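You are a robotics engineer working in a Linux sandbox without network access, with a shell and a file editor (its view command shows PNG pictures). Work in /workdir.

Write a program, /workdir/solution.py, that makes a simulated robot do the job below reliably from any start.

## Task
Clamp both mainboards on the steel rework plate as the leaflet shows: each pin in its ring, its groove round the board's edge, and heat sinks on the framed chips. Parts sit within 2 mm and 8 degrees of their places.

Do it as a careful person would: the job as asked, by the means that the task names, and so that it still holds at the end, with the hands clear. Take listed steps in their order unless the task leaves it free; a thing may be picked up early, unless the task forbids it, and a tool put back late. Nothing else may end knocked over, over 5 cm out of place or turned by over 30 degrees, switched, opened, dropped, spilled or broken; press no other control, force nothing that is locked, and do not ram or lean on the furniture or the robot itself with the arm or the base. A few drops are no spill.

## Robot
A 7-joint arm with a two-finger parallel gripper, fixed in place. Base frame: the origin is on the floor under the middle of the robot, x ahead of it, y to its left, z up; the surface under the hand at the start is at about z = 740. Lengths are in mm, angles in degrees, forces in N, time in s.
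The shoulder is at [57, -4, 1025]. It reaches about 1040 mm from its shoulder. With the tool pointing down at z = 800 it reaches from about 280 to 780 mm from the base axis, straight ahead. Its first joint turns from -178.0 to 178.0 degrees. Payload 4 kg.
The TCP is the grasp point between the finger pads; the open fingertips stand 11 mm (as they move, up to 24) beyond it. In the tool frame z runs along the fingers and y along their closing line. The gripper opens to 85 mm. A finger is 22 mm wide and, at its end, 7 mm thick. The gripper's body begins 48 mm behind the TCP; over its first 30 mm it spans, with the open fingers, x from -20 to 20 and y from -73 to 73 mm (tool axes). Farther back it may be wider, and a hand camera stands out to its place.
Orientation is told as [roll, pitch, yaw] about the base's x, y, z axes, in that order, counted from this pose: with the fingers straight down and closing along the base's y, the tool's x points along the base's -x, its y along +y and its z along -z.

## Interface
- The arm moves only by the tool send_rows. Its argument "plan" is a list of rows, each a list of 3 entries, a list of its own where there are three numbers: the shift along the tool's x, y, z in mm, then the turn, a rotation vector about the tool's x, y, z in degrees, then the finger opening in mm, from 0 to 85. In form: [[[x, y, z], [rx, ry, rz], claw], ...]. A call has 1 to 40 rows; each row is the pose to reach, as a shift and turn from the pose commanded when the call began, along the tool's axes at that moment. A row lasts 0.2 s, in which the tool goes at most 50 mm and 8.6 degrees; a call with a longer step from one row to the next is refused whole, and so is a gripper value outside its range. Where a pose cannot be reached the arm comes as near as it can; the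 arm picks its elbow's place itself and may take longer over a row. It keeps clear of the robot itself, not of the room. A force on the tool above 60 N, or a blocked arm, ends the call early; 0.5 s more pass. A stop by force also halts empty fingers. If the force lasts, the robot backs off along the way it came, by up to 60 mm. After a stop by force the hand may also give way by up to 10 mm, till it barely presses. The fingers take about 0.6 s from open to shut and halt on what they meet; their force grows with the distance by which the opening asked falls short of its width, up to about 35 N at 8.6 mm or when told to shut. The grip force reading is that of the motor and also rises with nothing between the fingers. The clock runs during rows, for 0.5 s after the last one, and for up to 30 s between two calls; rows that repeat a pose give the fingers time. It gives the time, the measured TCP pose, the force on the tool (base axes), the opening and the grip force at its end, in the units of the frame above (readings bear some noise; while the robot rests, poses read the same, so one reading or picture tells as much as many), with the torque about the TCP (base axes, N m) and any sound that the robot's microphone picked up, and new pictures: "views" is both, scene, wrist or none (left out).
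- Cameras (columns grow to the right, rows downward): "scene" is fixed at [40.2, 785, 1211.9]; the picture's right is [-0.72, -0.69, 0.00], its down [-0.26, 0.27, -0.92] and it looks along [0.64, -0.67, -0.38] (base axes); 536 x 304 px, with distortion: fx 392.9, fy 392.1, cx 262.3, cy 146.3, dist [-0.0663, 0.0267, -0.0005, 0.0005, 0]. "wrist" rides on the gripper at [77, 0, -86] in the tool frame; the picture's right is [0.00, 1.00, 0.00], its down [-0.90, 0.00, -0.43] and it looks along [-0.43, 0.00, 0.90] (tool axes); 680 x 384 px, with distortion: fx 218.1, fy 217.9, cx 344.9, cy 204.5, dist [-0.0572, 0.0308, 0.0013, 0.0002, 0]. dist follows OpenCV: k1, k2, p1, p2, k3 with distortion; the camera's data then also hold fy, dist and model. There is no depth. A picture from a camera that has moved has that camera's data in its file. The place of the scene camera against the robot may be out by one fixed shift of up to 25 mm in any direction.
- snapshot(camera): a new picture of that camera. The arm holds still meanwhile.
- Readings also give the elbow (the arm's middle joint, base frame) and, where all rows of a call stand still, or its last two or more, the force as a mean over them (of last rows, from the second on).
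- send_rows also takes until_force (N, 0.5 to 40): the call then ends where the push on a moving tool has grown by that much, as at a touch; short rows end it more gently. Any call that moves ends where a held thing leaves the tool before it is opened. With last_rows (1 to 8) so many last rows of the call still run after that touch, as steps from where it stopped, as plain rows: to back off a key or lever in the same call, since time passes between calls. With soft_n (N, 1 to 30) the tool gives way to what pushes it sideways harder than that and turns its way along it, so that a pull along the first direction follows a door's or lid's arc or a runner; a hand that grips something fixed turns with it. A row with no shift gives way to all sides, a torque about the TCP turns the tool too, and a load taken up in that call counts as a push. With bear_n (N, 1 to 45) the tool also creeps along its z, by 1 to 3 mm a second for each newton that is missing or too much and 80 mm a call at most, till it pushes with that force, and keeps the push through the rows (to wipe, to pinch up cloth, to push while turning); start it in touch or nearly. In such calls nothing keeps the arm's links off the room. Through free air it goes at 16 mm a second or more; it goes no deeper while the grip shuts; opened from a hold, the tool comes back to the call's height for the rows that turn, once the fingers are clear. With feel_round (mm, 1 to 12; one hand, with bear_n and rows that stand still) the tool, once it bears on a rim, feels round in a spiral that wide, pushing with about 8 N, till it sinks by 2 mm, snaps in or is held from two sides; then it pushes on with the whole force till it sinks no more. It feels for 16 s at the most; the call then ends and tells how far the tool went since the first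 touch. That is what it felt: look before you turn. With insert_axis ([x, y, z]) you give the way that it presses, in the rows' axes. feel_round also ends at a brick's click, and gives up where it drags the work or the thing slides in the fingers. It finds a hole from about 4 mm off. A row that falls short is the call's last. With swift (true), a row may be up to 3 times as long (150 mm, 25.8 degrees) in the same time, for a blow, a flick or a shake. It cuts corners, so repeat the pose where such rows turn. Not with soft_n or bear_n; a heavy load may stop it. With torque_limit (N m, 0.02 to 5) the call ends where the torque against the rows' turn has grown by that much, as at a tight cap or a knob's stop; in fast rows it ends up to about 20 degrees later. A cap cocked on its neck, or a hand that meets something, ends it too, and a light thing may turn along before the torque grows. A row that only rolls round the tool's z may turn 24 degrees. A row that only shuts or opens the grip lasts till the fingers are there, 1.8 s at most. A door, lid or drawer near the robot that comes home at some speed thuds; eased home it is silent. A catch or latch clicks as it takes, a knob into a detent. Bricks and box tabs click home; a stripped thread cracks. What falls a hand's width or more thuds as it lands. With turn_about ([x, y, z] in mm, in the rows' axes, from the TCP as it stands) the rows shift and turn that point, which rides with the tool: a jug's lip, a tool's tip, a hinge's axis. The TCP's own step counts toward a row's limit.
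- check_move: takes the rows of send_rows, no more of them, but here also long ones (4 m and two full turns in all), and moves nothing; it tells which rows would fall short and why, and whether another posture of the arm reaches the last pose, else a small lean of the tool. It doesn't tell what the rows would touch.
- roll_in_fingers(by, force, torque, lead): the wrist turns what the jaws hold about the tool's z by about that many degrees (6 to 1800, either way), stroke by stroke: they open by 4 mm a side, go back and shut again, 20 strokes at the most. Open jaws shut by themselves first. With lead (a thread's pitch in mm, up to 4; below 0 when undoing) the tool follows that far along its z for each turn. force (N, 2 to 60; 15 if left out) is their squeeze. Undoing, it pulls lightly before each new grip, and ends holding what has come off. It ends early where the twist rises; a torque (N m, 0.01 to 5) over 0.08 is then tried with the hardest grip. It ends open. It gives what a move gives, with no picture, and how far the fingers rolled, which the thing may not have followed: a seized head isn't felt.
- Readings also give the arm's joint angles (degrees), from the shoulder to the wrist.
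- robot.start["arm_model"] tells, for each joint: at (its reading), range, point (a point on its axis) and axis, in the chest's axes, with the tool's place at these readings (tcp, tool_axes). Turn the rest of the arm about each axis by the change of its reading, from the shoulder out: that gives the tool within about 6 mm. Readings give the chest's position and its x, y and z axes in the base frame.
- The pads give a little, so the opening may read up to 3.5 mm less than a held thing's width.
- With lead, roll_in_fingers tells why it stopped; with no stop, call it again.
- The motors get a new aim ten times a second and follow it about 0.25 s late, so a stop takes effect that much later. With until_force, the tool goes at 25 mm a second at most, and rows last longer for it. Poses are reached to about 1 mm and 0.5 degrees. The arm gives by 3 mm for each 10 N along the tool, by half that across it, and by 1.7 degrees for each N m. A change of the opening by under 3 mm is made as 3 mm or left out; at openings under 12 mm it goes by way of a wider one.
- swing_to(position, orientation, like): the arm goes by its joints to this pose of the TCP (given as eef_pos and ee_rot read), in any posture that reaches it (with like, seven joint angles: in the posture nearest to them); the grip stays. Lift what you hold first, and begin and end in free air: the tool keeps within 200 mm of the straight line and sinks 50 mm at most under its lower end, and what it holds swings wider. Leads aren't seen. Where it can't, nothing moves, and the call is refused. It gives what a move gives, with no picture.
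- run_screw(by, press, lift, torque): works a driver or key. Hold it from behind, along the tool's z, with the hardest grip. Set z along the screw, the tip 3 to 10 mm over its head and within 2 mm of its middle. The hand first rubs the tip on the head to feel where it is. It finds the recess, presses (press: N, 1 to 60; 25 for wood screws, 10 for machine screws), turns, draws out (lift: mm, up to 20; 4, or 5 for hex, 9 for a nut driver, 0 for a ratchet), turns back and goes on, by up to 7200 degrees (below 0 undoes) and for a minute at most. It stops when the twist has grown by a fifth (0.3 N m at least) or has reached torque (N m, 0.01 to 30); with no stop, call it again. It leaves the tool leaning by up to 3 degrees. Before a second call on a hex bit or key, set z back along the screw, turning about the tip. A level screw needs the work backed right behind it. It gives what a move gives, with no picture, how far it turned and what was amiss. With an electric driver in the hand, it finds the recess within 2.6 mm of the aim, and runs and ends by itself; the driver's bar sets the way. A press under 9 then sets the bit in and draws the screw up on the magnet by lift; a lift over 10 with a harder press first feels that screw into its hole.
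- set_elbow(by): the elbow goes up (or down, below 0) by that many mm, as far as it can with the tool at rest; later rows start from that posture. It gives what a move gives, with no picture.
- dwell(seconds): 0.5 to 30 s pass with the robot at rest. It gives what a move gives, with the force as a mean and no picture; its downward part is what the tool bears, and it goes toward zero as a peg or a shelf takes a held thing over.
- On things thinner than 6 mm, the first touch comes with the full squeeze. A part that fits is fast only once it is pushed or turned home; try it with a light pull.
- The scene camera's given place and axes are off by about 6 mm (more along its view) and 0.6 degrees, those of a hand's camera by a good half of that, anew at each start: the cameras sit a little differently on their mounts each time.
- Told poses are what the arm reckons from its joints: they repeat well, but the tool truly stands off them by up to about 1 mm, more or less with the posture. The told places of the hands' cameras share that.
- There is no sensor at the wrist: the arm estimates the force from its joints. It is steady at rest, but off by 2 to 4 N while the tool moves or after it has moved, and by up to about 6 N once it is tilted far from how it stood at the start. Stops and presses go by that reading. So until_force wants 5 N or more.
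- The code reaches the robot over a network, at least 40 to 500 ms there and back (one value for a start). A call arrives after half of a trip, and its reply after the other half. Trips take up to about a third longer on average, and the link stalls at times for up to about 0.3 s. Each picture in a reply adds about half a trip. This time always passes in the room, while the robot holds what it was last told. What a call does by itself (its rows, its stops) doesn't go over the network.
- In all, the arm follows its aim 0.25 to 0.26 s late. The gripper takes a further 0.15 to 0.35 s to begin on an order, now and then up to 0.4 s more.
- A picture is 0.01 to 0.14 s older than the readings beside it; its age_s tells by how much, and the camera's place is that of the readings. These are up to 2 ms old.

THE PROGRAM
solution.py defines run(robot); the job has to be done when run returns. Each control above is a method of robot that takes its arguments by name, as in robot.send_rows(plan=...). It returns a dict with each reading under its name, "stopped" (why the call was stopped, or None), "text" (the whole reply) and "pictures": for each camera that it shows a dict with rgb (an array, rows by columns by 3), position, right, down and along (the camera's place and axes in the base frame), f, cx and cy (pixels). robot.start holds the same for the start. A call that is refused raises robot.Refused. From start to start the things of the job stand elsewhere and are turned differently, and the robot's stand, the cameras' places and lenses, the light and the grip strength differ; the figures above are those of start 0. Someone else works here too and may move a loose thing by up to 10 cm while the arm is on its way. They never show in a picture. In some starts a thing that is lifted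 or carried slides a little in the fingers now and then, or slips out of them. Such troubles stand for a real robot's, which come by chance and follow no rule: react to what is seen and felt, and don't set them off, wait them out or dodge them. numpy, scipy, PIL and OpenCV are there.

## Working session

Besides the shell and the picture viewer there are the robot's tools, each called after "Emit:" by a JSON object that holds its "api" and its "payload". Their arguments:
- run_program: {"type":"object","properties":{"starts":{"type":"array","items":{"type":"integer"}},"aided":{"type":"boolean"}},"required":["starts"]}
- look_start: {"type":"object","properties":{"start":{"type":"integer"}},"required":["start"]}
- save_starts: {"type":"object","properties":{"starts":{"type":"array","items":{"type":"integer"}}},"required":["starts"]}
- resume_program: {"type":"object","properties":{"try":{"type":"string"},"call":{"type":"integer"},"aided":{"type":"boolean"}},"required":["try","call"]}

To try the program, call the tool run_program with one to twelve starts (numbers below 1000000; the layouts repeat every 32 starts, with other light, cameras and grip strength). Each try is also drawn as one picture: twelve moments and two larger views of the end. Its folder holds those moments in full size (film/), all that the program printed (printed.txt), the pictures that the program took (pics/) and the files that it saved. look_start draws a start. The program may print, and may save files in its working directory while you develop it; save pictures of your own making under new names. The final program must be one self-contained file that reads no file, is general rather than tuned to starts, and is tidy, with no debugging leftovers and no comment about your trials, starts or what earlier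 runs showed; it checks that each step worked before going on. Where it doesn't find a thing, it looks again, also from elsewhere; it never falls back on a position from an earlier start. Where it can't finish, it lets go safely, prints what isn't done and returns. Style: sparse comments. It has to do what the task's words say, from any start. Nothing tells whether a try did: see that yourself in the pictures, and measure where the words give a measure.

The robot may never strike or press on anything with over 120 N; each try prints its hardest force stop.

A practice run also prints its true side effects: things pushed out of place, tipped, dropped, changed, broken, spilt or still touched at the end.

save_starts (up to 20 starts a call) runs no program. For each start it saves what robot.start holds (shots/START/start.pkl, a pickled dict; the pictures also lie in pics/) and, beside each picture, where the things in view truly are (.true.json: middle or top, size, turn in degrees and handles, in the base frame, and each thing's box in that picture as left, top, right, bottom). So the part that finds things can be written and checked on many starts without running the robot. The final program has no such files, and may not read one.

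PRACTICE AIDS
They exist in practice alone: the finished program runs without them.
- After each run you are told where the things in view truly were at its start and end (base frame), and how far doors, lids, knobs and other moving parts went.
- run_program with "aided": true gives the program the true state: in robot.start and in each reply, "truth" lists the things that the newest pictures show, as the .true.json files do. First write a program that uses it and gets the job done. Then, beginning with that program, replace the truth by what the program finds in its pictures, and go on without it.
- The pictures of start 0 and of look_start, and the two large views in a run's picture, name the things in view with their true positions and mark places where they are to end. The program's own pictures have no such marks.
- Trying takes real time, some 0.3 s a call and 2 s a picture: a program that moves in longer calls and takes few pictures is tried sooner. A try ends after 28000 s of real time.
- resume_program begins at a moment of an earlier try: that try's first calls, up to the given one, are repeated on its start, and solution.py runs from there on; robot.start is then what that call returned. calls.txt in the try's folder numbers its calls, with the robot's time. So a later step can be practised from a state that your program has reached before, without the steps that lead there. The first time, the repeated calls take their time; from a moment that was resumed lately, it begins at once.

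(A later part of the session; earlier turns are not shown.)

```bash
cd /workdir; sed -n 1,640p solution.py
```

```text
"""Clamps both mainboards on the rework plate: boards, then their pins, then the heat sinks."""
import copy
import itertools
from collections import Counter
from contextlib import suppress
from dataclasses import dataclass, replace
from functools import cache

import cv2
import numpy as np
from scipy.ndimage import map_coordinates, median_filter
from scipy.optimize import least_squares
from scipy.spatial.transform import Rotation

UP = np.array([0.0, 0.0, 1.0])
TOOL_DOWN = np.diag([-1.0, 1.0, -1.0])
CAMERA = np.array([77.0, 0.0, -86.0])


class Failed(Exception):
    """A step did not work."""


def vec(*values):
    return np.array(values, float)


def unit(v):
    return v / np.linalg.norm(v)


def spin(turn):
    return cv2.Rodrigues(np.radians(np.asarray(turn, float)))[0]


def rotvec(R):
    return Rotation.from_matrix(R).as_rotvec(degrees=True)


def rz(angle):
    return spin([0, 0, angle])


def turn_between(A, B):
    return np.degrees(np.arccos(np.clip(((A * B).sum() - 1) / 2, -1, 1)))


def heading(v):
    return np.degrees(np.arctan2(v[1], v[0]))


def wrap(angle, period=360):
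    return (angle + period / 2) % period - period / 2


def angle_between(a, b):
    return np.degrees(np.arccos(np.clip(np.dot(a, b), -1, 1)))


def align(a, b):
    """The least rotation that takes unit vector a to b."""
    axis = np.cross(a, b)
    return spin(axis / (np.linalg.norm(axis) + 1e-12) * angle_between(a, b))


def tool(yaw, tilt=0.0, toward=0.0):
    """Fingers down at that yaw, then leant so that they point toward that heading."""
    return spin(tilt * rz(toward) @ [0, -1, 0]) @ rz(yaw) @ TOOL_DOWN


def tip_length(opening):
    """How far the fingertips stand beyond the TCP."""
    return 10.9 + 0.957 * (np.sqrt(57.15 ** 2 - (opening / 2 - 4.9) ** 2) - 43.04)


def lattice(*axes):
    return np.stack(np.meshgrid(*axes, indexing="ij"), -1).reshape(-1, len(axes)).astype(float)


def disc(radius):
    return cv2.getStructuringElement(cv2.MORPH_ELLIPSE, (2 * radius + 1,) * 2)


def opened(mask, radius):
    return cv2.morphologyEx(mask.astype(np.uint8), cv2.MORPH_OPEN, disc(radius))


def closed(mask, radius):
    return cv2.morphologyEx(mask.astype(np.uint8), cv2.MORPH_CLOSE, disc(radius))


def teal(rgb):
    r, g, b = np.moveaxis(rgb, -1, 0).astype(np.float32)
    return (2 * r < np.minimum(g, b)) & (abs(g - b) < 0.25 * g) & (g > 40)


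@dataclass
class Pose:
    p: np.ndarray
    R: np.ndarray

    def __call__(self, points):
        return np.asarray(points, float) @ self.R.T + self.p

    def __matmul__(self, other):
        return Pose(self(other.p), self.R @ other.R)

    def local(self, points):
        return (np.asarray(points, float) - self.p) @ self.R

    def inverse(self):
        return Pose(-self.p @ self.R, self.R.T)

    def shifted(self, shift):
        return Pose(self.p + shift, self.R)

    def turned(self, R):
        return Pose(self.p, self.R @ R)

    def at_height(self, z):
        return Pose(vec(*self.p[:2], z), self.R)

    def levelled(self):
        return Pose(self.p, rz(self.yaw))

    def nudged(self, x):
        """Shifted by x[:3] and turned by x[3:], along its own axes."""
        return Pose(self(x[:3]), self.R @ spin(x[3:6]))

    @property
    def yaw(self):
        return heading(self.R[:, 0])

    @property
    def tilt(self):
        return angle_between(self.R[:, 2], UP)


def curve(start, shift, turn):
    """Poses about 3 mm apart from start on, which go by shift along their own axes while they turn evenly."""
    path, n = [start], 1 + int(np.linalg.norm(shift) / 3)
    for _ in range(n):
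        path.append(path[-1].nudged(np.r_[shift, 0, 0, turn] / n))
    return path


RED, BLUE, WARM, WHITE, BRIGHT, TAN = range(6)


def hand_pieces(opening):
    """Convex pieces of the hand that stand in the wrist camera's view, in the tool frame."""
    tip, half = tip_length(opening), opening / 2
    pad = lattice([-11, 11], [half + 0.5, half + 7.5], [tip, tip - 38])
    link = np.vstack([lattice([-7, 7], [half + 13], [tip - 6]), lattice([-14, 14], [half + 4, half + 22], [tip - 40]),
                      lattice([-19, 19], [half / 2 + 2, half / 2 + 50], [-52, -62])])
    return pad, link, pad * [1, -1, 1], link * [1, -1, 1], lattice([-20, 24], [-35, 35], [-55, -65])


class View:
    """A wrist picture. The camera's told place is corrected by the shared array mount."""

    def __init__(self, picture, hand, opening, mount):
        axes = Rotation.from_matrix(np.c_[picture["right"], picture["down"], picture["along"]]).as_matrix()
        self.told, self.hand, self.mount = Pose(vec(*picture["position"]), axes), hand, mount
        self.focal, self.middle, self.dist = vec(picture["f"], picture["fy"]), vec(picture["cx"], picture["cy"]), picture["dist"]
        self.rgb = picture["rgb"]
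        mat = self.rgb[teal(self.rgb)]
        self.gain = (120 / np.median(mat, axis=0)[[1, 1, 2]] if len(mat) > 500 else np.ones(3)).astype(np.float32)
        r, g, b = cv2.GaussianBlur(self.rgb * self.gain, (0, 0), 0.5).transpose(2, 0, 1)
        self.layers = np.stack([r - g, b - r, r - b, np.minimum(r, np.minimum(g, b)), (r + 2 * g) / 3, r])
        self.clear = np.pad(np.ones(np.subtract(r.shape, 6), np.uint8), 3)
        self.hide(hand(piece) for piece in hand_pieces(opening))

    def hide(self, solids):
        mask = np.ones_like(self.clear)
        for points in solids:
            if self.camera.local(points)[:, 2].min() > 5:
                cv2.fillConvexPoly(mask, cv2.convexHull(self.project(points).round().astype(np.int32)), 0)
        self.clear = self.clear & cv2.erode(mask, disc(1))

    def without(self, things):
        """The same picture, with what these things cover left out."""
        other = copy.copy(self)
        other.hide(thing.pose(thing.kind.hull(0.3)) for thing in things)
        return other

    def moved(self, pose):
        other = copy.copy(self)
        other.told = pose @ self.told
        return other

    def depths(self):
        """The picture as taken from several places along its view, where the camera's told place is least sure."""
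        return [self.moved(Pose(depth * self.told.R[:, 2], np.eye(3))) for depth in range(-20, 21, 5)]

    @property
    def camera(self):
        return self.told.nudged(self.mount)

    def project(self, points):
        c = self.camera.local(points)
        xy = c[..., :2] / np.maximum(c[..., 2:], 1)
        x, y = xy[..., 0], xy[..., 1]
        k1, k2, p1, p2, k3 = self.dist
        s = np.minimum(x * x + y * y, 5)
        tangential = np.stack([2 * p1 * x * y + p2 * (s + 2 * x * x), p1 * (s + 2 * y * y) + 2 * p2 * x * y], -1)
        return (xy * (1 + s * (k1 + s * (k2 + s * k3)))[..., None] + tangential) * self.focal + self.middle

    def sees(self, pixels):
        u, v = np.moveaxis(np.clip(np.round(pixels), 0, np.array(self.clear.shape[::-1]) - 1).astype(int), -1, 0)
        return self.clear[v, u] > 0

    def sample(self, layer, pixels):
        u, v = np.moveaxis(pixels, -1, 0)
        return map_coordinates(self.layers, np.broadcast_arrays(layer, v, u), order=1, mode="nearest")

    def colours(self, points):
        """The colours at a grid of points, and whether each is in sight."""
        pixels = self.project(points).astype(np.float32)
        return cv2.remap(self.rgb, pixels, None, cv2.INTER_LINEAR) * self.gain, self.sees(pixels)


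@dataclass
class Lines:
    """Stations on the bright lines of a thing's top, or on edges whose bright side lies along across."""
    points: np.ndarray
    across: np.ndarray
    layer: np.ndarray
    gap: np.ndarray
    edge: np.ndarray

    @staticmethod
    def of(points, across, layer, gap, edge=False):
        n = len(points)
        return Lines(points, np.broadcast_to(across, (n, 3)), np.full(n, layer), np.full(n, gap), np.full(n, edge))

    @staticmethod
    def ring(centre, radius, layer, gap):
        out = np.array([rz(a)[:, 0] for a in range(0, 360, 15)])
        return Lines.of(centre + radius * out, out, layer, gap)

    @staticmethod
    def frame(centre, half, count, layer, gap, edge=False):
        sides = [np.c_[np.ones(count), np.linspace(-0.8, 0.8, count), np.zeros(count)] @ rz(a).T for a in range(0, 360, 90)]
        return Lines.join(Lines.of(centre + side * vec(*half, 0), -side.mean(0), layer, gap, edge) for side in sides)

    @staticmethod
    def join(pieces):
        return Lines(*map(np.concatenate, zip(*(vars(x).values() for x in pieces))))

    def moved(self, pose):
        return replace(self, points=pose(self.points), across=self.across @ pose.R.T)

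    def only(self, keep):
        return Lines(*(x[keep] for x in vars(self).values()))

    def probe(self, view, pose):
        """Pixels of the stations, with the normal and the line's reach there."""
        at, along, across = view.project(pose(self.points + 0.1 * np.stack([0 * self.across, np.cross(UP, self.across), self.across])))
        normal = (along - at)[:, ::-1] * [1, -1] / (np.linalg.norm(along - at, axis=1, keepdims=True) + 1e-9)
        scale = 10 * ((across - at) * normal).sum(1)
        return at, normal * np.sign(scale)[:, None], np.maximum(abs(scale) * self.gap, 1.3)[:, None]

    def shown(self, view, pose, at):
        """Which stations are in sight; an edge counts only where it is the thing's outline."""
        return view.sees(at) & ~(self.edge & (self.across @ unit(pose.local(view.camera.p)) < -0.1))

    def contrast(self, view, at, step):
        """Two measures of how the lines stand out at these pixels: a smooth one and a strict one."""
        low, mid, high = (view.sample(self.layer, at + k * step) for k in (-1, 0, 1))
        return (np.where(self.edge, high - low, mid - (low + high) / 2),
                np.where(self.edge, np.minimum(high - mid, mid - low), mid - np.maximum(low, high)))

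    def scores(self, views, pose, shifts=np.zeros((1, 3))):
        """From 0 (absent) to 1: how well the lines show with the thing at each shift from pose."""
        total, count = 0, 0
        for view in views:
            _, normal, gap = self.probe(view, pose)
            at = view.project(pose(self.points) + shifts[:, None])
            strict, seen = np.maximum(self.contrast(view, at, normal * gap)[1], 0), self.shown(view, pose, at)
            total, count = total + (seen * strict / (strict + 6)).sum(1), count + seen.sum(1)
        return total / np.maximum(count, 0.4 * len(self.points))

    def search(self, views, pose, reach, step, turns=(0,)):
        """The best level shift and turn from pose, and its score."""
        span = np.arange(-(reach // step), reach // step + 1) * step
        shifts = lattice(span, span, [0])
        poses = [Pose(pose.p, rz(turn) @ pose.R) for turn in turns]
        scores = np.array([self.scores(views, x, shifts) for x in poses])
        i, j = np.unravel_index((scores - 0.04 * np.linalg.norm(shifts, axis=1) / reach).argmax(), scores.shape)
        return poses[i].shifted(shifts[j]), scores[i, j]

    def trace(self, view, pose, reach):
        """How far from each station its line lies in the picture, and the weight of that finding."""
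        at, normal, gap = self.probe(view, pose)
        offsets = np.arange(-reach, reach + 0.1, 0.25)
        smooth, strict = self.contrast(view, at + offsets[:, None, None] * normal, normal * gap)
        best, n = smooth.argmax(0), np.arange(len(at))
        inner = np.clip(best, 1, len(offsets) - 2)
        a, b, c = smooth[inner - 1, n], smooth[inner, n], smooth[inner + 1, n]
        strength = np.maximum(strict[inner, n], 0) * (best == inner) * self.shown(view, pose, at)
        return at, normal, offsets[inner] + np.clip(0.125 * (c - a) / np.maximum(2 * b - a - c, 1e-6), -0.25, 0.25), strength / (strength + 12)

    def fit(self, views, guess, slack):
        """Refines a pose; slack is the doubt per axis. Also gives the share of the lines in sight that are met."""
        slack, x = vec(*slack), np.zeros(6)
        for reach in (2.0, 1.5, 1.25):
            pose = guess.nudged(x * slack)
            traces = [self.trace(view, pose, reach) for view in views]
            at, normal, offset, strength = map(np.concatenate, zip(*traces))
            moved = [np.concatenate([view.project(pose.nudged(step)(self.points)) for view in views]) for step in np.diag(slack / 100)]
            J, miss = 100 * ((moved - at) * normal).sum(2).T, offset
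            for scale in (1.0, 0.6, 0.4, 0.3, 0.3):
                weight = strength / (1 + (miss / scale) ** 2) / 0.3 ** 2
                change = np.linalg.solve(J.T * weight @ J + np.eye(6), J.T * weight @ offset - x)
                miss = offset - J @ change
            x += change
        seen = np.concatenate([self.shown(view, pose, trace[0]) for view, trace in zip(views, traces)])
        return guess.nudged(x * slack), ((abs(miss) < 0.5) & (strength > 0.25)).sum() / max(seen.sum(), min(0.3 * len(self.points), 45))


BEVEL = 1.6
FIN_PITCH = 7 / 24
SEAT = 0.15  # height of a chip's top over the middle of a board
SINK_SLIDE = 1.8
PIN_SLACK = 0.45  # so that a board, which has play on its pegs, does not bump its pins


@dataclass(eq=False)
class Kind:
    """A sort of thing. Its frame has the origin in its middle and z up; a heat sink's fins run along y."""
    colour: str
    family: str
    size: np.ndarray
    top: Lines

    @property
    def round(self):
        return self.family == "pin"

    @cache
    def hull(self, grown=0.0):
        x, y, z = self.size / 2 + grown
        if self.round:
            return np.array([rz(a) @ [x, 0, h] for a in range(0, 360, 10) for h in (-z, z)])
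        return lattice([-x, x], [-y, y], [-z, z])

    def depth(self, R):
        """How far it reaches below its middle in that attitude."""
        return (self.hull() @ R[2]).max()

    def at_rest(self, R):
        """The nearest attitude in which it stays put on a level top."""
        up = R[2]
        if self.round and abs(up[2]) < 0.7:
            face = unit(up * [1, 1, 0])
        else:
            face = np.sign(up) * (np.arange(3) == (2 if self.round else abs(up).argmax()))
        return align(R @ face, UP) @ R


@dataclass(eq=False)
class Thing:
    kind: Kind
    pose: Pose
    sure: bool = False


@dataclass(eq=False)
class Place:
    """Where a thing belongs, in the plate's frame. A pin's x points away from its board."""
    name: str
    kind: Kind
    pose: Pose
    board: "Place" = None

    @property
    def ring(self):
        """The middle of a pin's ring. The plate's print is a little smaller than the layout that its pegs give."""
        return self.pose.p * [0.9895, 0.984, 0]

    @property
    def inward(self):
        return np.sign(self.board.pose.p - self.pose.p) * [1, 1, 0]

    def entry(self):
        """How the thing is set down before it is slid home, relative to its place: a pin outside its ring,
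        a heat sink leant onto one corner, which keeps the fingers off the pins."""
        if self.kind.family != "sink":
            return Pose(vec(8 * self.kind.round, 0, 0), np.eye(3))
        corner, R = (self.inward - UP) * self.kind.size / 2, spin(14 * unit(np.cross(UP, self.inward)))
        return Pose(corner - R @ corner - SINK_SLIDE * self.inward, R)


def sink_kind(width):
    fins, along = width * FIN_PITCH * vec(-1.5, -0.5, 0.5, 1.5), width * np.linspace(-0.35, 0.35, 5)
    lines = [Lines.of(lattice(fins, along, [5.5]), vec(1, 0, 0), BRIGHT, width * FIN_PITCH / 2)]
    for s in (-1, 1):
        lines.append(Lines.of(lattice(np.r_[fins - 0.25, fins + 0.25], [s * width / 2], [5.5]), vec(0, -s, 0), WARM, 0.9, True))
        lines.append(Lines.of(lattice([s * width / 2], along, [5.5]), vec(-s, 0, 0), WARM, 0.9, True))
    return Kind("copper", "sink", vec(width, width, 11), Lines.join(lines))


PINS = {colour: Kind(colour, "pin", vec(15, 15, 16), Lines.ring(8 * UP, 3.65, WHITE, 1.8)) for colour in ("red", "blue", "yellow")}
LARGE, SMALL = sink_kind(16), sink_kind(11)
WARM_KINDS = [LARGE, SMALL, PINS["yellow"]]


def leaflet_steps():
    """The places, step by step as on the leaflet."""
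    layout = {"customer": ("grey", -56, [(-6, 15), (8, -20)],
                           [("yellow", 0, 16), ("blue", 0, -16), ("blue", 180, -2), ("red", 90, 6), ("red", 270, 4)]),
              "donor": ("green", 56, [(4, -16), (8, 21)], [("blue", 0, 6), ("blue", 180, 0), ("red", 90, -6), ("red", 270, -5)])}
    boards, pins, sinks = [], [], []
    for name, (colour, x, chips, rings) in layout.items():
        top = Lines.join([Lines.frame(vec(*chips[0], 1.46), (8.82, 8.82), 7, WHITE, 1.2),
                          Lines.frame(vec(*chips[1], 1.46), (6.33, 6.33), 5, WHITE, 1.2),
                          Lines.frame(-0.57 * UP, (22.42, 34.36), 12, TAN, 1.2)])
        board = Place(f"{name} board", Kind(colour, "board", vec(46, 70, 3.4), top), Pose(vec(x, 0, 5.7), np.eye(3)))
        boards.append([board])
        pins.append([Place(f"{tint} pin of the {name} board", PINS[tint],
                           Pose(vec(x, 0, 8) + rz(side) @ [39.35 if side % 180 else 27.35, along, 0], rz(side)), board)
                     for tint, side, along in rings])
        sinks.append([Place(f"{size} heat sink of the {name} board", kind, board.pose.shifted([*chip, SEAT + 5.5]), board)
                      for size, kind, chip in zip(("large", "small"), (LARGE, SMALL), chips)])
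    return boards + pins + sinks


STEPS = leaflet_steps()
PLACES = [place for step in STEPS for place in step]
BOARDS = [place for place in PLACES if place.kind.family == "board"]
PLATE_SIZE = vec(224, 136, 6)
PEGS = dict(zip(BOARDS, ([(17.9, 28.7), (-15.6, -28.2)], [(-17.8, 23.8), (15.9, -28.5)])))
RINGS = [Lines.ring(place.ring, 8.67, {"red": RED, "blue": BLUE, "yellow": WARM}[place.kind.colour], 1.4)
         for place in PLACES if place.kind.round]
PLATE = Lines.join(RINGS + [Lines.frame(-0.15 * UP, (111.6, 67.67), 16, RED, 1.2, True)])
ATTITUDES = [rz(a) @ spin(b * axis) for a in range(0, 360, 15) for b in (0, 25, 45, 65, 90) for axis in (vec(1, 0, 0), vec(0.7, 0.7, 0))]
QUARTER_TURNS = Rotation.create_group("O").as_matrix().round()
FIRM = 1e-3


def painted(colour, rgb):
    """Where a picture shows a part of that colour, with its flanks, which mirror the mat."""
    r, g, b = np.moveaxis(rgb, -1, 0)
    if colour == "red":
        return (r > 1.35 * np.maximum(g, b) + 8) & (g < 1.25 * b + 8) | (np.maximum(g, b) < 28)
    if colour == "blue":
        return (b > 1.3 * g + 8) & (b > 1.35 * r)
    brown = (abs(r - 1.1 * g) < 0.2 * g) & (b > 0.68 * g) & (g < 100)
    mat_edge = brown & (opened(brown, 2).mean() > 0.02)
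    green = (abs(r - 0.63 * g) < 0.26 * g) & (abs(b - 0.67 * g) < 0.19 * g)
    board = green & ((green & (g > 55)).mean() > 0.08)
    return (g > 1.13 * b + 3) & ((r > 0.9 * g) | (g < 80) | (b < 0.3 * g)) & ~mat_edge & ~board


def tangent_planes(view, colour, point):
    """Planes through the camera that touch the outline of the part nearest to point, as normals and offsets."""
    eye = view.camera.p
    distance, axes = np.linalg.norm(point - eye), align(-UP, unit(point - eye))
    span = np.arange(-27, 27.1, 0.3)
    flat = lattice(span, span, [0]).reshape(len(span), len(span), 3)
    rgb, seen = view.colours(point + flat @ axes.T)
    mask = opened(closed(painted(colour, cv2.GaussianBlur(rgb, (0, 0), 1.2)) & seen, 2), 4)
    ways = np.array([rz(a)[:, 0] for a in range(0, 360, 12)])
    for patches, least, grown in ((cv2.dilate(mask, disc(9)), 1500, 0), (opened(mask, 12), 900, 5)):  # joined up, or else split
        _, labels, stats, middles = cv2.connectedComponentsWithStats(patches)
        off = np.linalg.norm(middles * 0.3 - 27, axis=1) + 100 * (stats[:, cv2.CC_STAT_AREA] < least)
        if off[1:].min(initial=100) < 15:
            region = cv2.dilate(np.uint8(labels == 1 + off[1:].argmin()), disc(grown)) & mask > 0
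            reach = flat[region] @ ways.T
            if np.ptp(reach, axis=0).max() < 29:
                break
    else:
        return None
    whole = cv2.erode(seen.astype(np.uint8), disc(5))[region][reach.argmax(0)] > 0
    if whole.mean() < 0.5:
        return None
    normals = (ways + np.outer(reach.max(0) / distance, UP))[whole] @ axes.T
    normals /= np.linalg.norm(normals, axis=1, keepdims=True)
    return normals, normals @ eye


def fit_solid(kind, planes, attitudes, floor=None):
    """The pose in which the solid touches all the planes, and the miss. On a floor it may only turn about the upright."""
    normals, offsets = map(np.concatenate, zip(*planes))
    inverse = np.linalg.pinv(normals)

    def room(R):
        return offsets - BEVEL - (normals @ R @ kind.hull(-BEVEL).T).max(1)

    def polish(R):
        def misses(x):
            rest = 0.002 * x[4:] if floor is None else [8 * (x[2] - floor - kind.depth(R)), 10 * x[4], 10 * x[5]]
            return np.r_[room(spin(x[4:]) @ R) - normals @ x[:3] - x[3], 3 * x[3], rest]

        start = np.r_[inverse @ room(R), np.zeros(4)]
        if floor is not None:
            start[2] = floor + kind.depth(R)
        found = least_squares(misses, start, loss="soft_l1", f_scale=0.4, x_scale=[1, 1, 1, 1, 8, 8, 8], max_nfev=25)
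        return Pose(found.x[:3], spin(found.x[4:]) @ R), abs(found.fun).mean()

    likely = sorted(attitudes, key=lambda R: (room(R) - normals @ (inverse @ room(R))).std())[:3]
    return min(map(polish, likely), key=lambda x: x[1])


def facing(view, pose, normal):
    return unit(view.camera.p - pose.p) @ pose.R @ normal


def fin_evidence(kind, views, pose):
    """Positive where the faces that should show fins in that pose do."""
    width, total = kind.size[0], 0
    phase = np.linspace(-1.4375, 1.4375, 24)
    x = phase * width * FIN_PITCH
    patches = [(UP, lattice(x, s * width * np.linspace(0.15, 0.38, 5), [5.5])) for s in (-1, 1)]
    patches += [(vec(0, s, 0), lattice(x, [s * width / 2], np.linspace(1.2, 4.2, 5))) for s in (-1, 1)]
    for view, (normal, points) in itertools.product(views, patches):
        profile = view.colours(pose(points).reshape(len(x), -1, 3))[0][..., 1].mean(1)
        ripple = profile - np.polyval(np.polyfit(x, profile, 2), x)
        swing = 2 * abs(ripple @ np.exp(2j * np.pi * phase)) / (profile + 10).sum()
        square_on = facing(view, pose, normal)
        total += np.clip(4 * (square_on - 0.45), 0, 1) * np.clip(12 * (1.01 - square_on), 0.3, 1) * (min(swing, 0.2) - 0.05)
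    return 4 * total


def head_evidence(kind, views, pose):
    """Positive where the pin's white ring and its groove lie as in that pose."""
    total = 0
    rim = np.array([rz(a) @ [7, 0, 0] for a in range(0, 360, 10)])
    for view in views:
        end_on = facing(view, pose, UP)
        if end_on > 0.45:
            total += kind.top.fit([view], pose, [1, 1, FIRM, FIRM, FIRM, FIRM])[1] - 0.4
        if abs(end_on) < 0.6:
            side = rim[facing(view, pose, rim.T) > -1]
            head, groove = (np.ptp(view.colours(pose([side + z * UP]))[0], axis=-1).mean() for z in (3.5, -3.5))
            total += (head - groove) / (head + groove + 10)
    return total


def upright_pin(kind, views, point, floors):
    """The pose of a pin of that kind that stands near point, by its white ring; None if there is none."""
    tries = [kind.top.search(views, Pose(vec(*point[:2], floor + 8), np.eye(3)), 7, 0.5) for floor in floors(point)]
    guess = max(tries, key=lambda x: x[1])[0]
    pose, share = kind.top.fit(views, guess, [1, 1, 1, FIRM, FIRM, FIRM])
    head = pose([[rz(a) @ [5.8, 0, 8] for a in range(0, 360, 20)]])
    coloured = np.mean([painted(kind.colour, view.colours(head)[0]) for view in views])
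    return pose.at_height(guess.p[2]) if share > 0.7 and coloured > 0.6 and abs(pose.p[2] - guess.p[2]) < 0.8 else None


def recognise(colour, views, point, floors):
    """The small part near point, and by how much its top is told from its other faces. None if no part fits."""
    pin = PINS.get(colour, PINS["yellow"])
    if pose := upright_pin(pin, views, point, floors):
        return Thing(pin, pose, True), 1
    outlines = [(view, tangent_planes(view, colour, point)) for view in views]
    views, planes = [v for v, x in outlines if x], [x for _, x in outlines if x]
    if len(views) < 2:
        return None, 0
    kinds = WARM_KINDS if colour in ("copper", "yellow") else [PINS[colour]]
    kind, pose, miss = min(((kind, *fit_solid(kind, planes, ATTITUDES)) for kind in kinds), key=lambda x: x[2])
    if miss > 0.8:
        return None, 0
    R = kind.at_rest(pose.R)
    foot = pose.p[2] - kind.depth(R)
    floor = min(floors(pose.p), key=lambda z: abs(z + 1 - foot))
    floor = floor if abs(floor + 1 - foot) < 3.5 else foot
    level, level_miss = fit_solid(kind, planes, [R], floor)
    if level_miss < 1.3 * miss + 0.1 or turn_between(R, pose.R) < 11:
        pose = Pose(level.p, kind.at_rest(level.R)).at_height(floor + kind.depth(R))
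    evidence = head_evidence if kind.round else fin_evidence
    turns = [np.eye(3), spin([180, 0, 0])] if kind.round else [Q for Q in QUARTER_TURNS if np.allclose(abs(Q) @ kind.size, kind.size)]
    ranked = sorted(((evidence(kind, views, pose.turned(Q)), pose.R @ Q) for Q in turns), key=lambda x: -x[0])
    score, R = ranked[0]
    rival = next(s for s, other in ranked if other[:, 2] @ R[:, 2] < 0.5 or abs(other[:, 1] @ R[:, 1]) < 0.5)
    if kind.round and abs(R[2, 2]) < 0.99:
        R = R @ rz(heading(R[2]))
    return Thing(kind, Pose(pose.p, R), True), score - rival


def recognise_board(kind, views, point, heights):
    """The board near point, sought in the first view and then fitted to all. None if it isn't there."""
    tries = [kind.top.search(views[:1], Pose(vec(*point[:2], z), np.eye(3)), 10, 1, range(0, 360, 3)) for z in heights]
    pose = max(tries, key=lambda x: x[1])[0]
    pose = kind.top.fit(views[:1], pose, [1, 1, 2, 3, 3, 2])[0]
    sight = views[0].camera.p - pose.p
    shifts = np.outer(np.arange(-8, 8, 0.4), sight / sight[2])
    pose, share = kind.top.fit(views, pose.shifted(shifts[kind.top.scores(views[1:], pose, shifts).argmax()]), [1, 1, 1, 2, 2, 2])
    height = min(heights, key=lambda z: abs(z - pose.p[2]))
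    if pose.tilt < 2 and abs(height - pose.p[2]) < 1.5:
        pose = pose.levelled().at_height(height)
    return Thing(kind, pose, True) if share > 0.45 else None


def refine_held(kind, view, pose):
    """The pose of a thing in the fingers, or None. Where fins don't show or glare hides a pin's ring, the given pose stands."""
    if kind.family == "sink":
        fins = kind.top.only(~kind.top.edge)
        shifts = np.outer(np.linspace(-0.45, 0.45, 13) * kind.size[0] * FIN_PITCH, pose.R[:, 0])
        found, share = fins.fit([view], pose.shifted(shifts[fins.scores([view], pose, shifts).argmax()]), [1] + [FIRM] * 5)
        return found if share > 0.6 else pose
    turns, slack = ((0,), [1, 1] + [FIRM] * 4) if kind.round else ((-2, 0, 2), np.ones(6))
    found, share = kind.top.fit([view], kind.top.search([view], pose, 6, 0.4, turns)[0], slack)
    glare = kind.round and view.sample(WHITE, view.project(pose([8 * UP])))[0] > 150
    return found if share > 0.35 else pose if glare else None


def in_sight(thing, view):
    """Whether the view shows the thing where it is thought to be."""
    kind = thing.kind
    if kind.family == "board":
        return kind.top.fit([view], thing.pose, [1, 1, 1, FIRM, FIRM, 1])[1] > 0.4
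    planes = tangent_planes(view, kind.colour, thing.pose.p)
    if planes is None:
        return False
    normals, offsets = planes
    miss = np.median(abs(offsets - BEVEL - (normals @ thing.pose(kind.hull(-BEVEL)).T).max(1)))
    return miss < 1.5


class Chart:
    """The table top at height z as seen from above, blended from the steepest sights that have at least that slant."""
    CELL = 1.5

    def __init__(self, views, z, slant=0):
        xs, ys = np.arange(215, 960, self.CELL), np.arange(-750, 750, self.CELL)
        self.points = lattice(xs, ys, [z]).reshape(len(xs), len(ys), 3)
        total, weights = 0, 1e-12
        for view in views:
            rgb, seen = view.colours(self.points)
            sight = view.camera.p - self.points
            steep = sight[..., 2] / np.linalg.norm(sight, axis=2)
            weight = (seen * np.where(steep > np.cos(np.radians(slant)), 1e-5, steep ** 12))[..., None]
            total, weights = total + rgb * weight, weights + weight
        self.rgb = (total / weights).astype(np.float32)

    def blobs(self, mask, least, most=np.inf):
        """Masks of the patches with an area in that range, the largest first."""
        _, labels, stats, _ = cv2.connectedComponentsWithStats(mask)
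        areas = stats[1:, cv2.CC_STAT_AREA] * self.CELL ** 2
```

```bash
cd /workdir; python3 -m pyflakes solution.py 2>&1 | head; cat dev/chk.py; ls dev
```

```text
python3.13: No module named pyflakes
"""stdin lines: name, then x y z yaw for both boards and the plate, x y z for 9 pins (r r b b y r r b b), x y z yaw for 4 sinks (L S L S)"""
exec(open('/workdir/dev/lib.py').read())
for line in sys.stdin:
    w=line.split()
    if not w: continue
    n=list(map(float,w[1:])); assert len(n)==12+27+16,(w[0],len(n))
    B=np.reshape(n[:12],(3,4)); P=np.reshape(n[12:39],(9,3)); S=np.reshape(n[39:],(4,4))
    things=[(BOARDS[i].kind,B[i,:3],B[i,3]) for i in (0,1)]+[(PINS[c],p,None) for c,p in zip('red red blue blue yellow red red blue blue'.split(),P)]+[(k,s[:3],s[3]) for k,s in zip((LARGE,SMALL)*2,S)]
    def errs(d):
        pl=Pose(vec(B[2,0]+d[0],B[2,1]+d[1],752.2),rz(B[2,3]+d[2])); out=[]
        for place in PLACES:
            t=pl@place.pose
            k,p,yaw=min((x for x in things if x[0] is place.kind),key=lambda x:np.linalg.norm(x[1]-t.p))
            out.append((np.linalg.norm((p-t.p)[:2]),abs(p[2]-t.p[2]),np.linalg.norm((p-pl(place.ring))[:2])*k.round,0 if yaw is None else abs(wrap(yaw-t.yaw,360 if k.family=='board' else 180))))
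        return np.array(out)
    d=min(lattice(*[np.linspace(-.5,.5,5)]*3),key=lambda d:(errs(d)[:,0]**2).sum()); e=errs(d)
    print(w[0],'boards %.1f pins %.1f sinks %.1f'%(e[:2,0].max(),e[2:11,0].max(),e[11:,0].max()),'dz %.1f rings %.1f turn %.0f'%tuple(e[:,1:].max(0)),'| as rounded %.1f'%errs(np.zeros(3))[:,0].max())
ba.py
ba2.py
base.py
build.py
cal.pkl
camlib.py
chk.py
devhead.py
e1.py
e2.py
e3.py
e4.py
e5.py
ed.py
fine.py
fix16.npy
hist.py
kick.py
lib.py
mkrep.py
mkres.py
mkslide.py
show.sh
sinks.py
slack.py
slides.py
span.sh
t_aud.py
t_ba3.py
t_ba4.py
t_far.py
t_find.py
t_grips.py
t_outline.py
t_own.py
t_pegs.py
t_push.py
t_rec.py
t_red.py
t_scale.py
t_sinkg.py
t_site.py
t_truth.py
t_up.py
tr.sh
view.py
x1.py
x2.py
x3.py
x4.py
x_drop.py
x_drop2.py
x_frame.py
```

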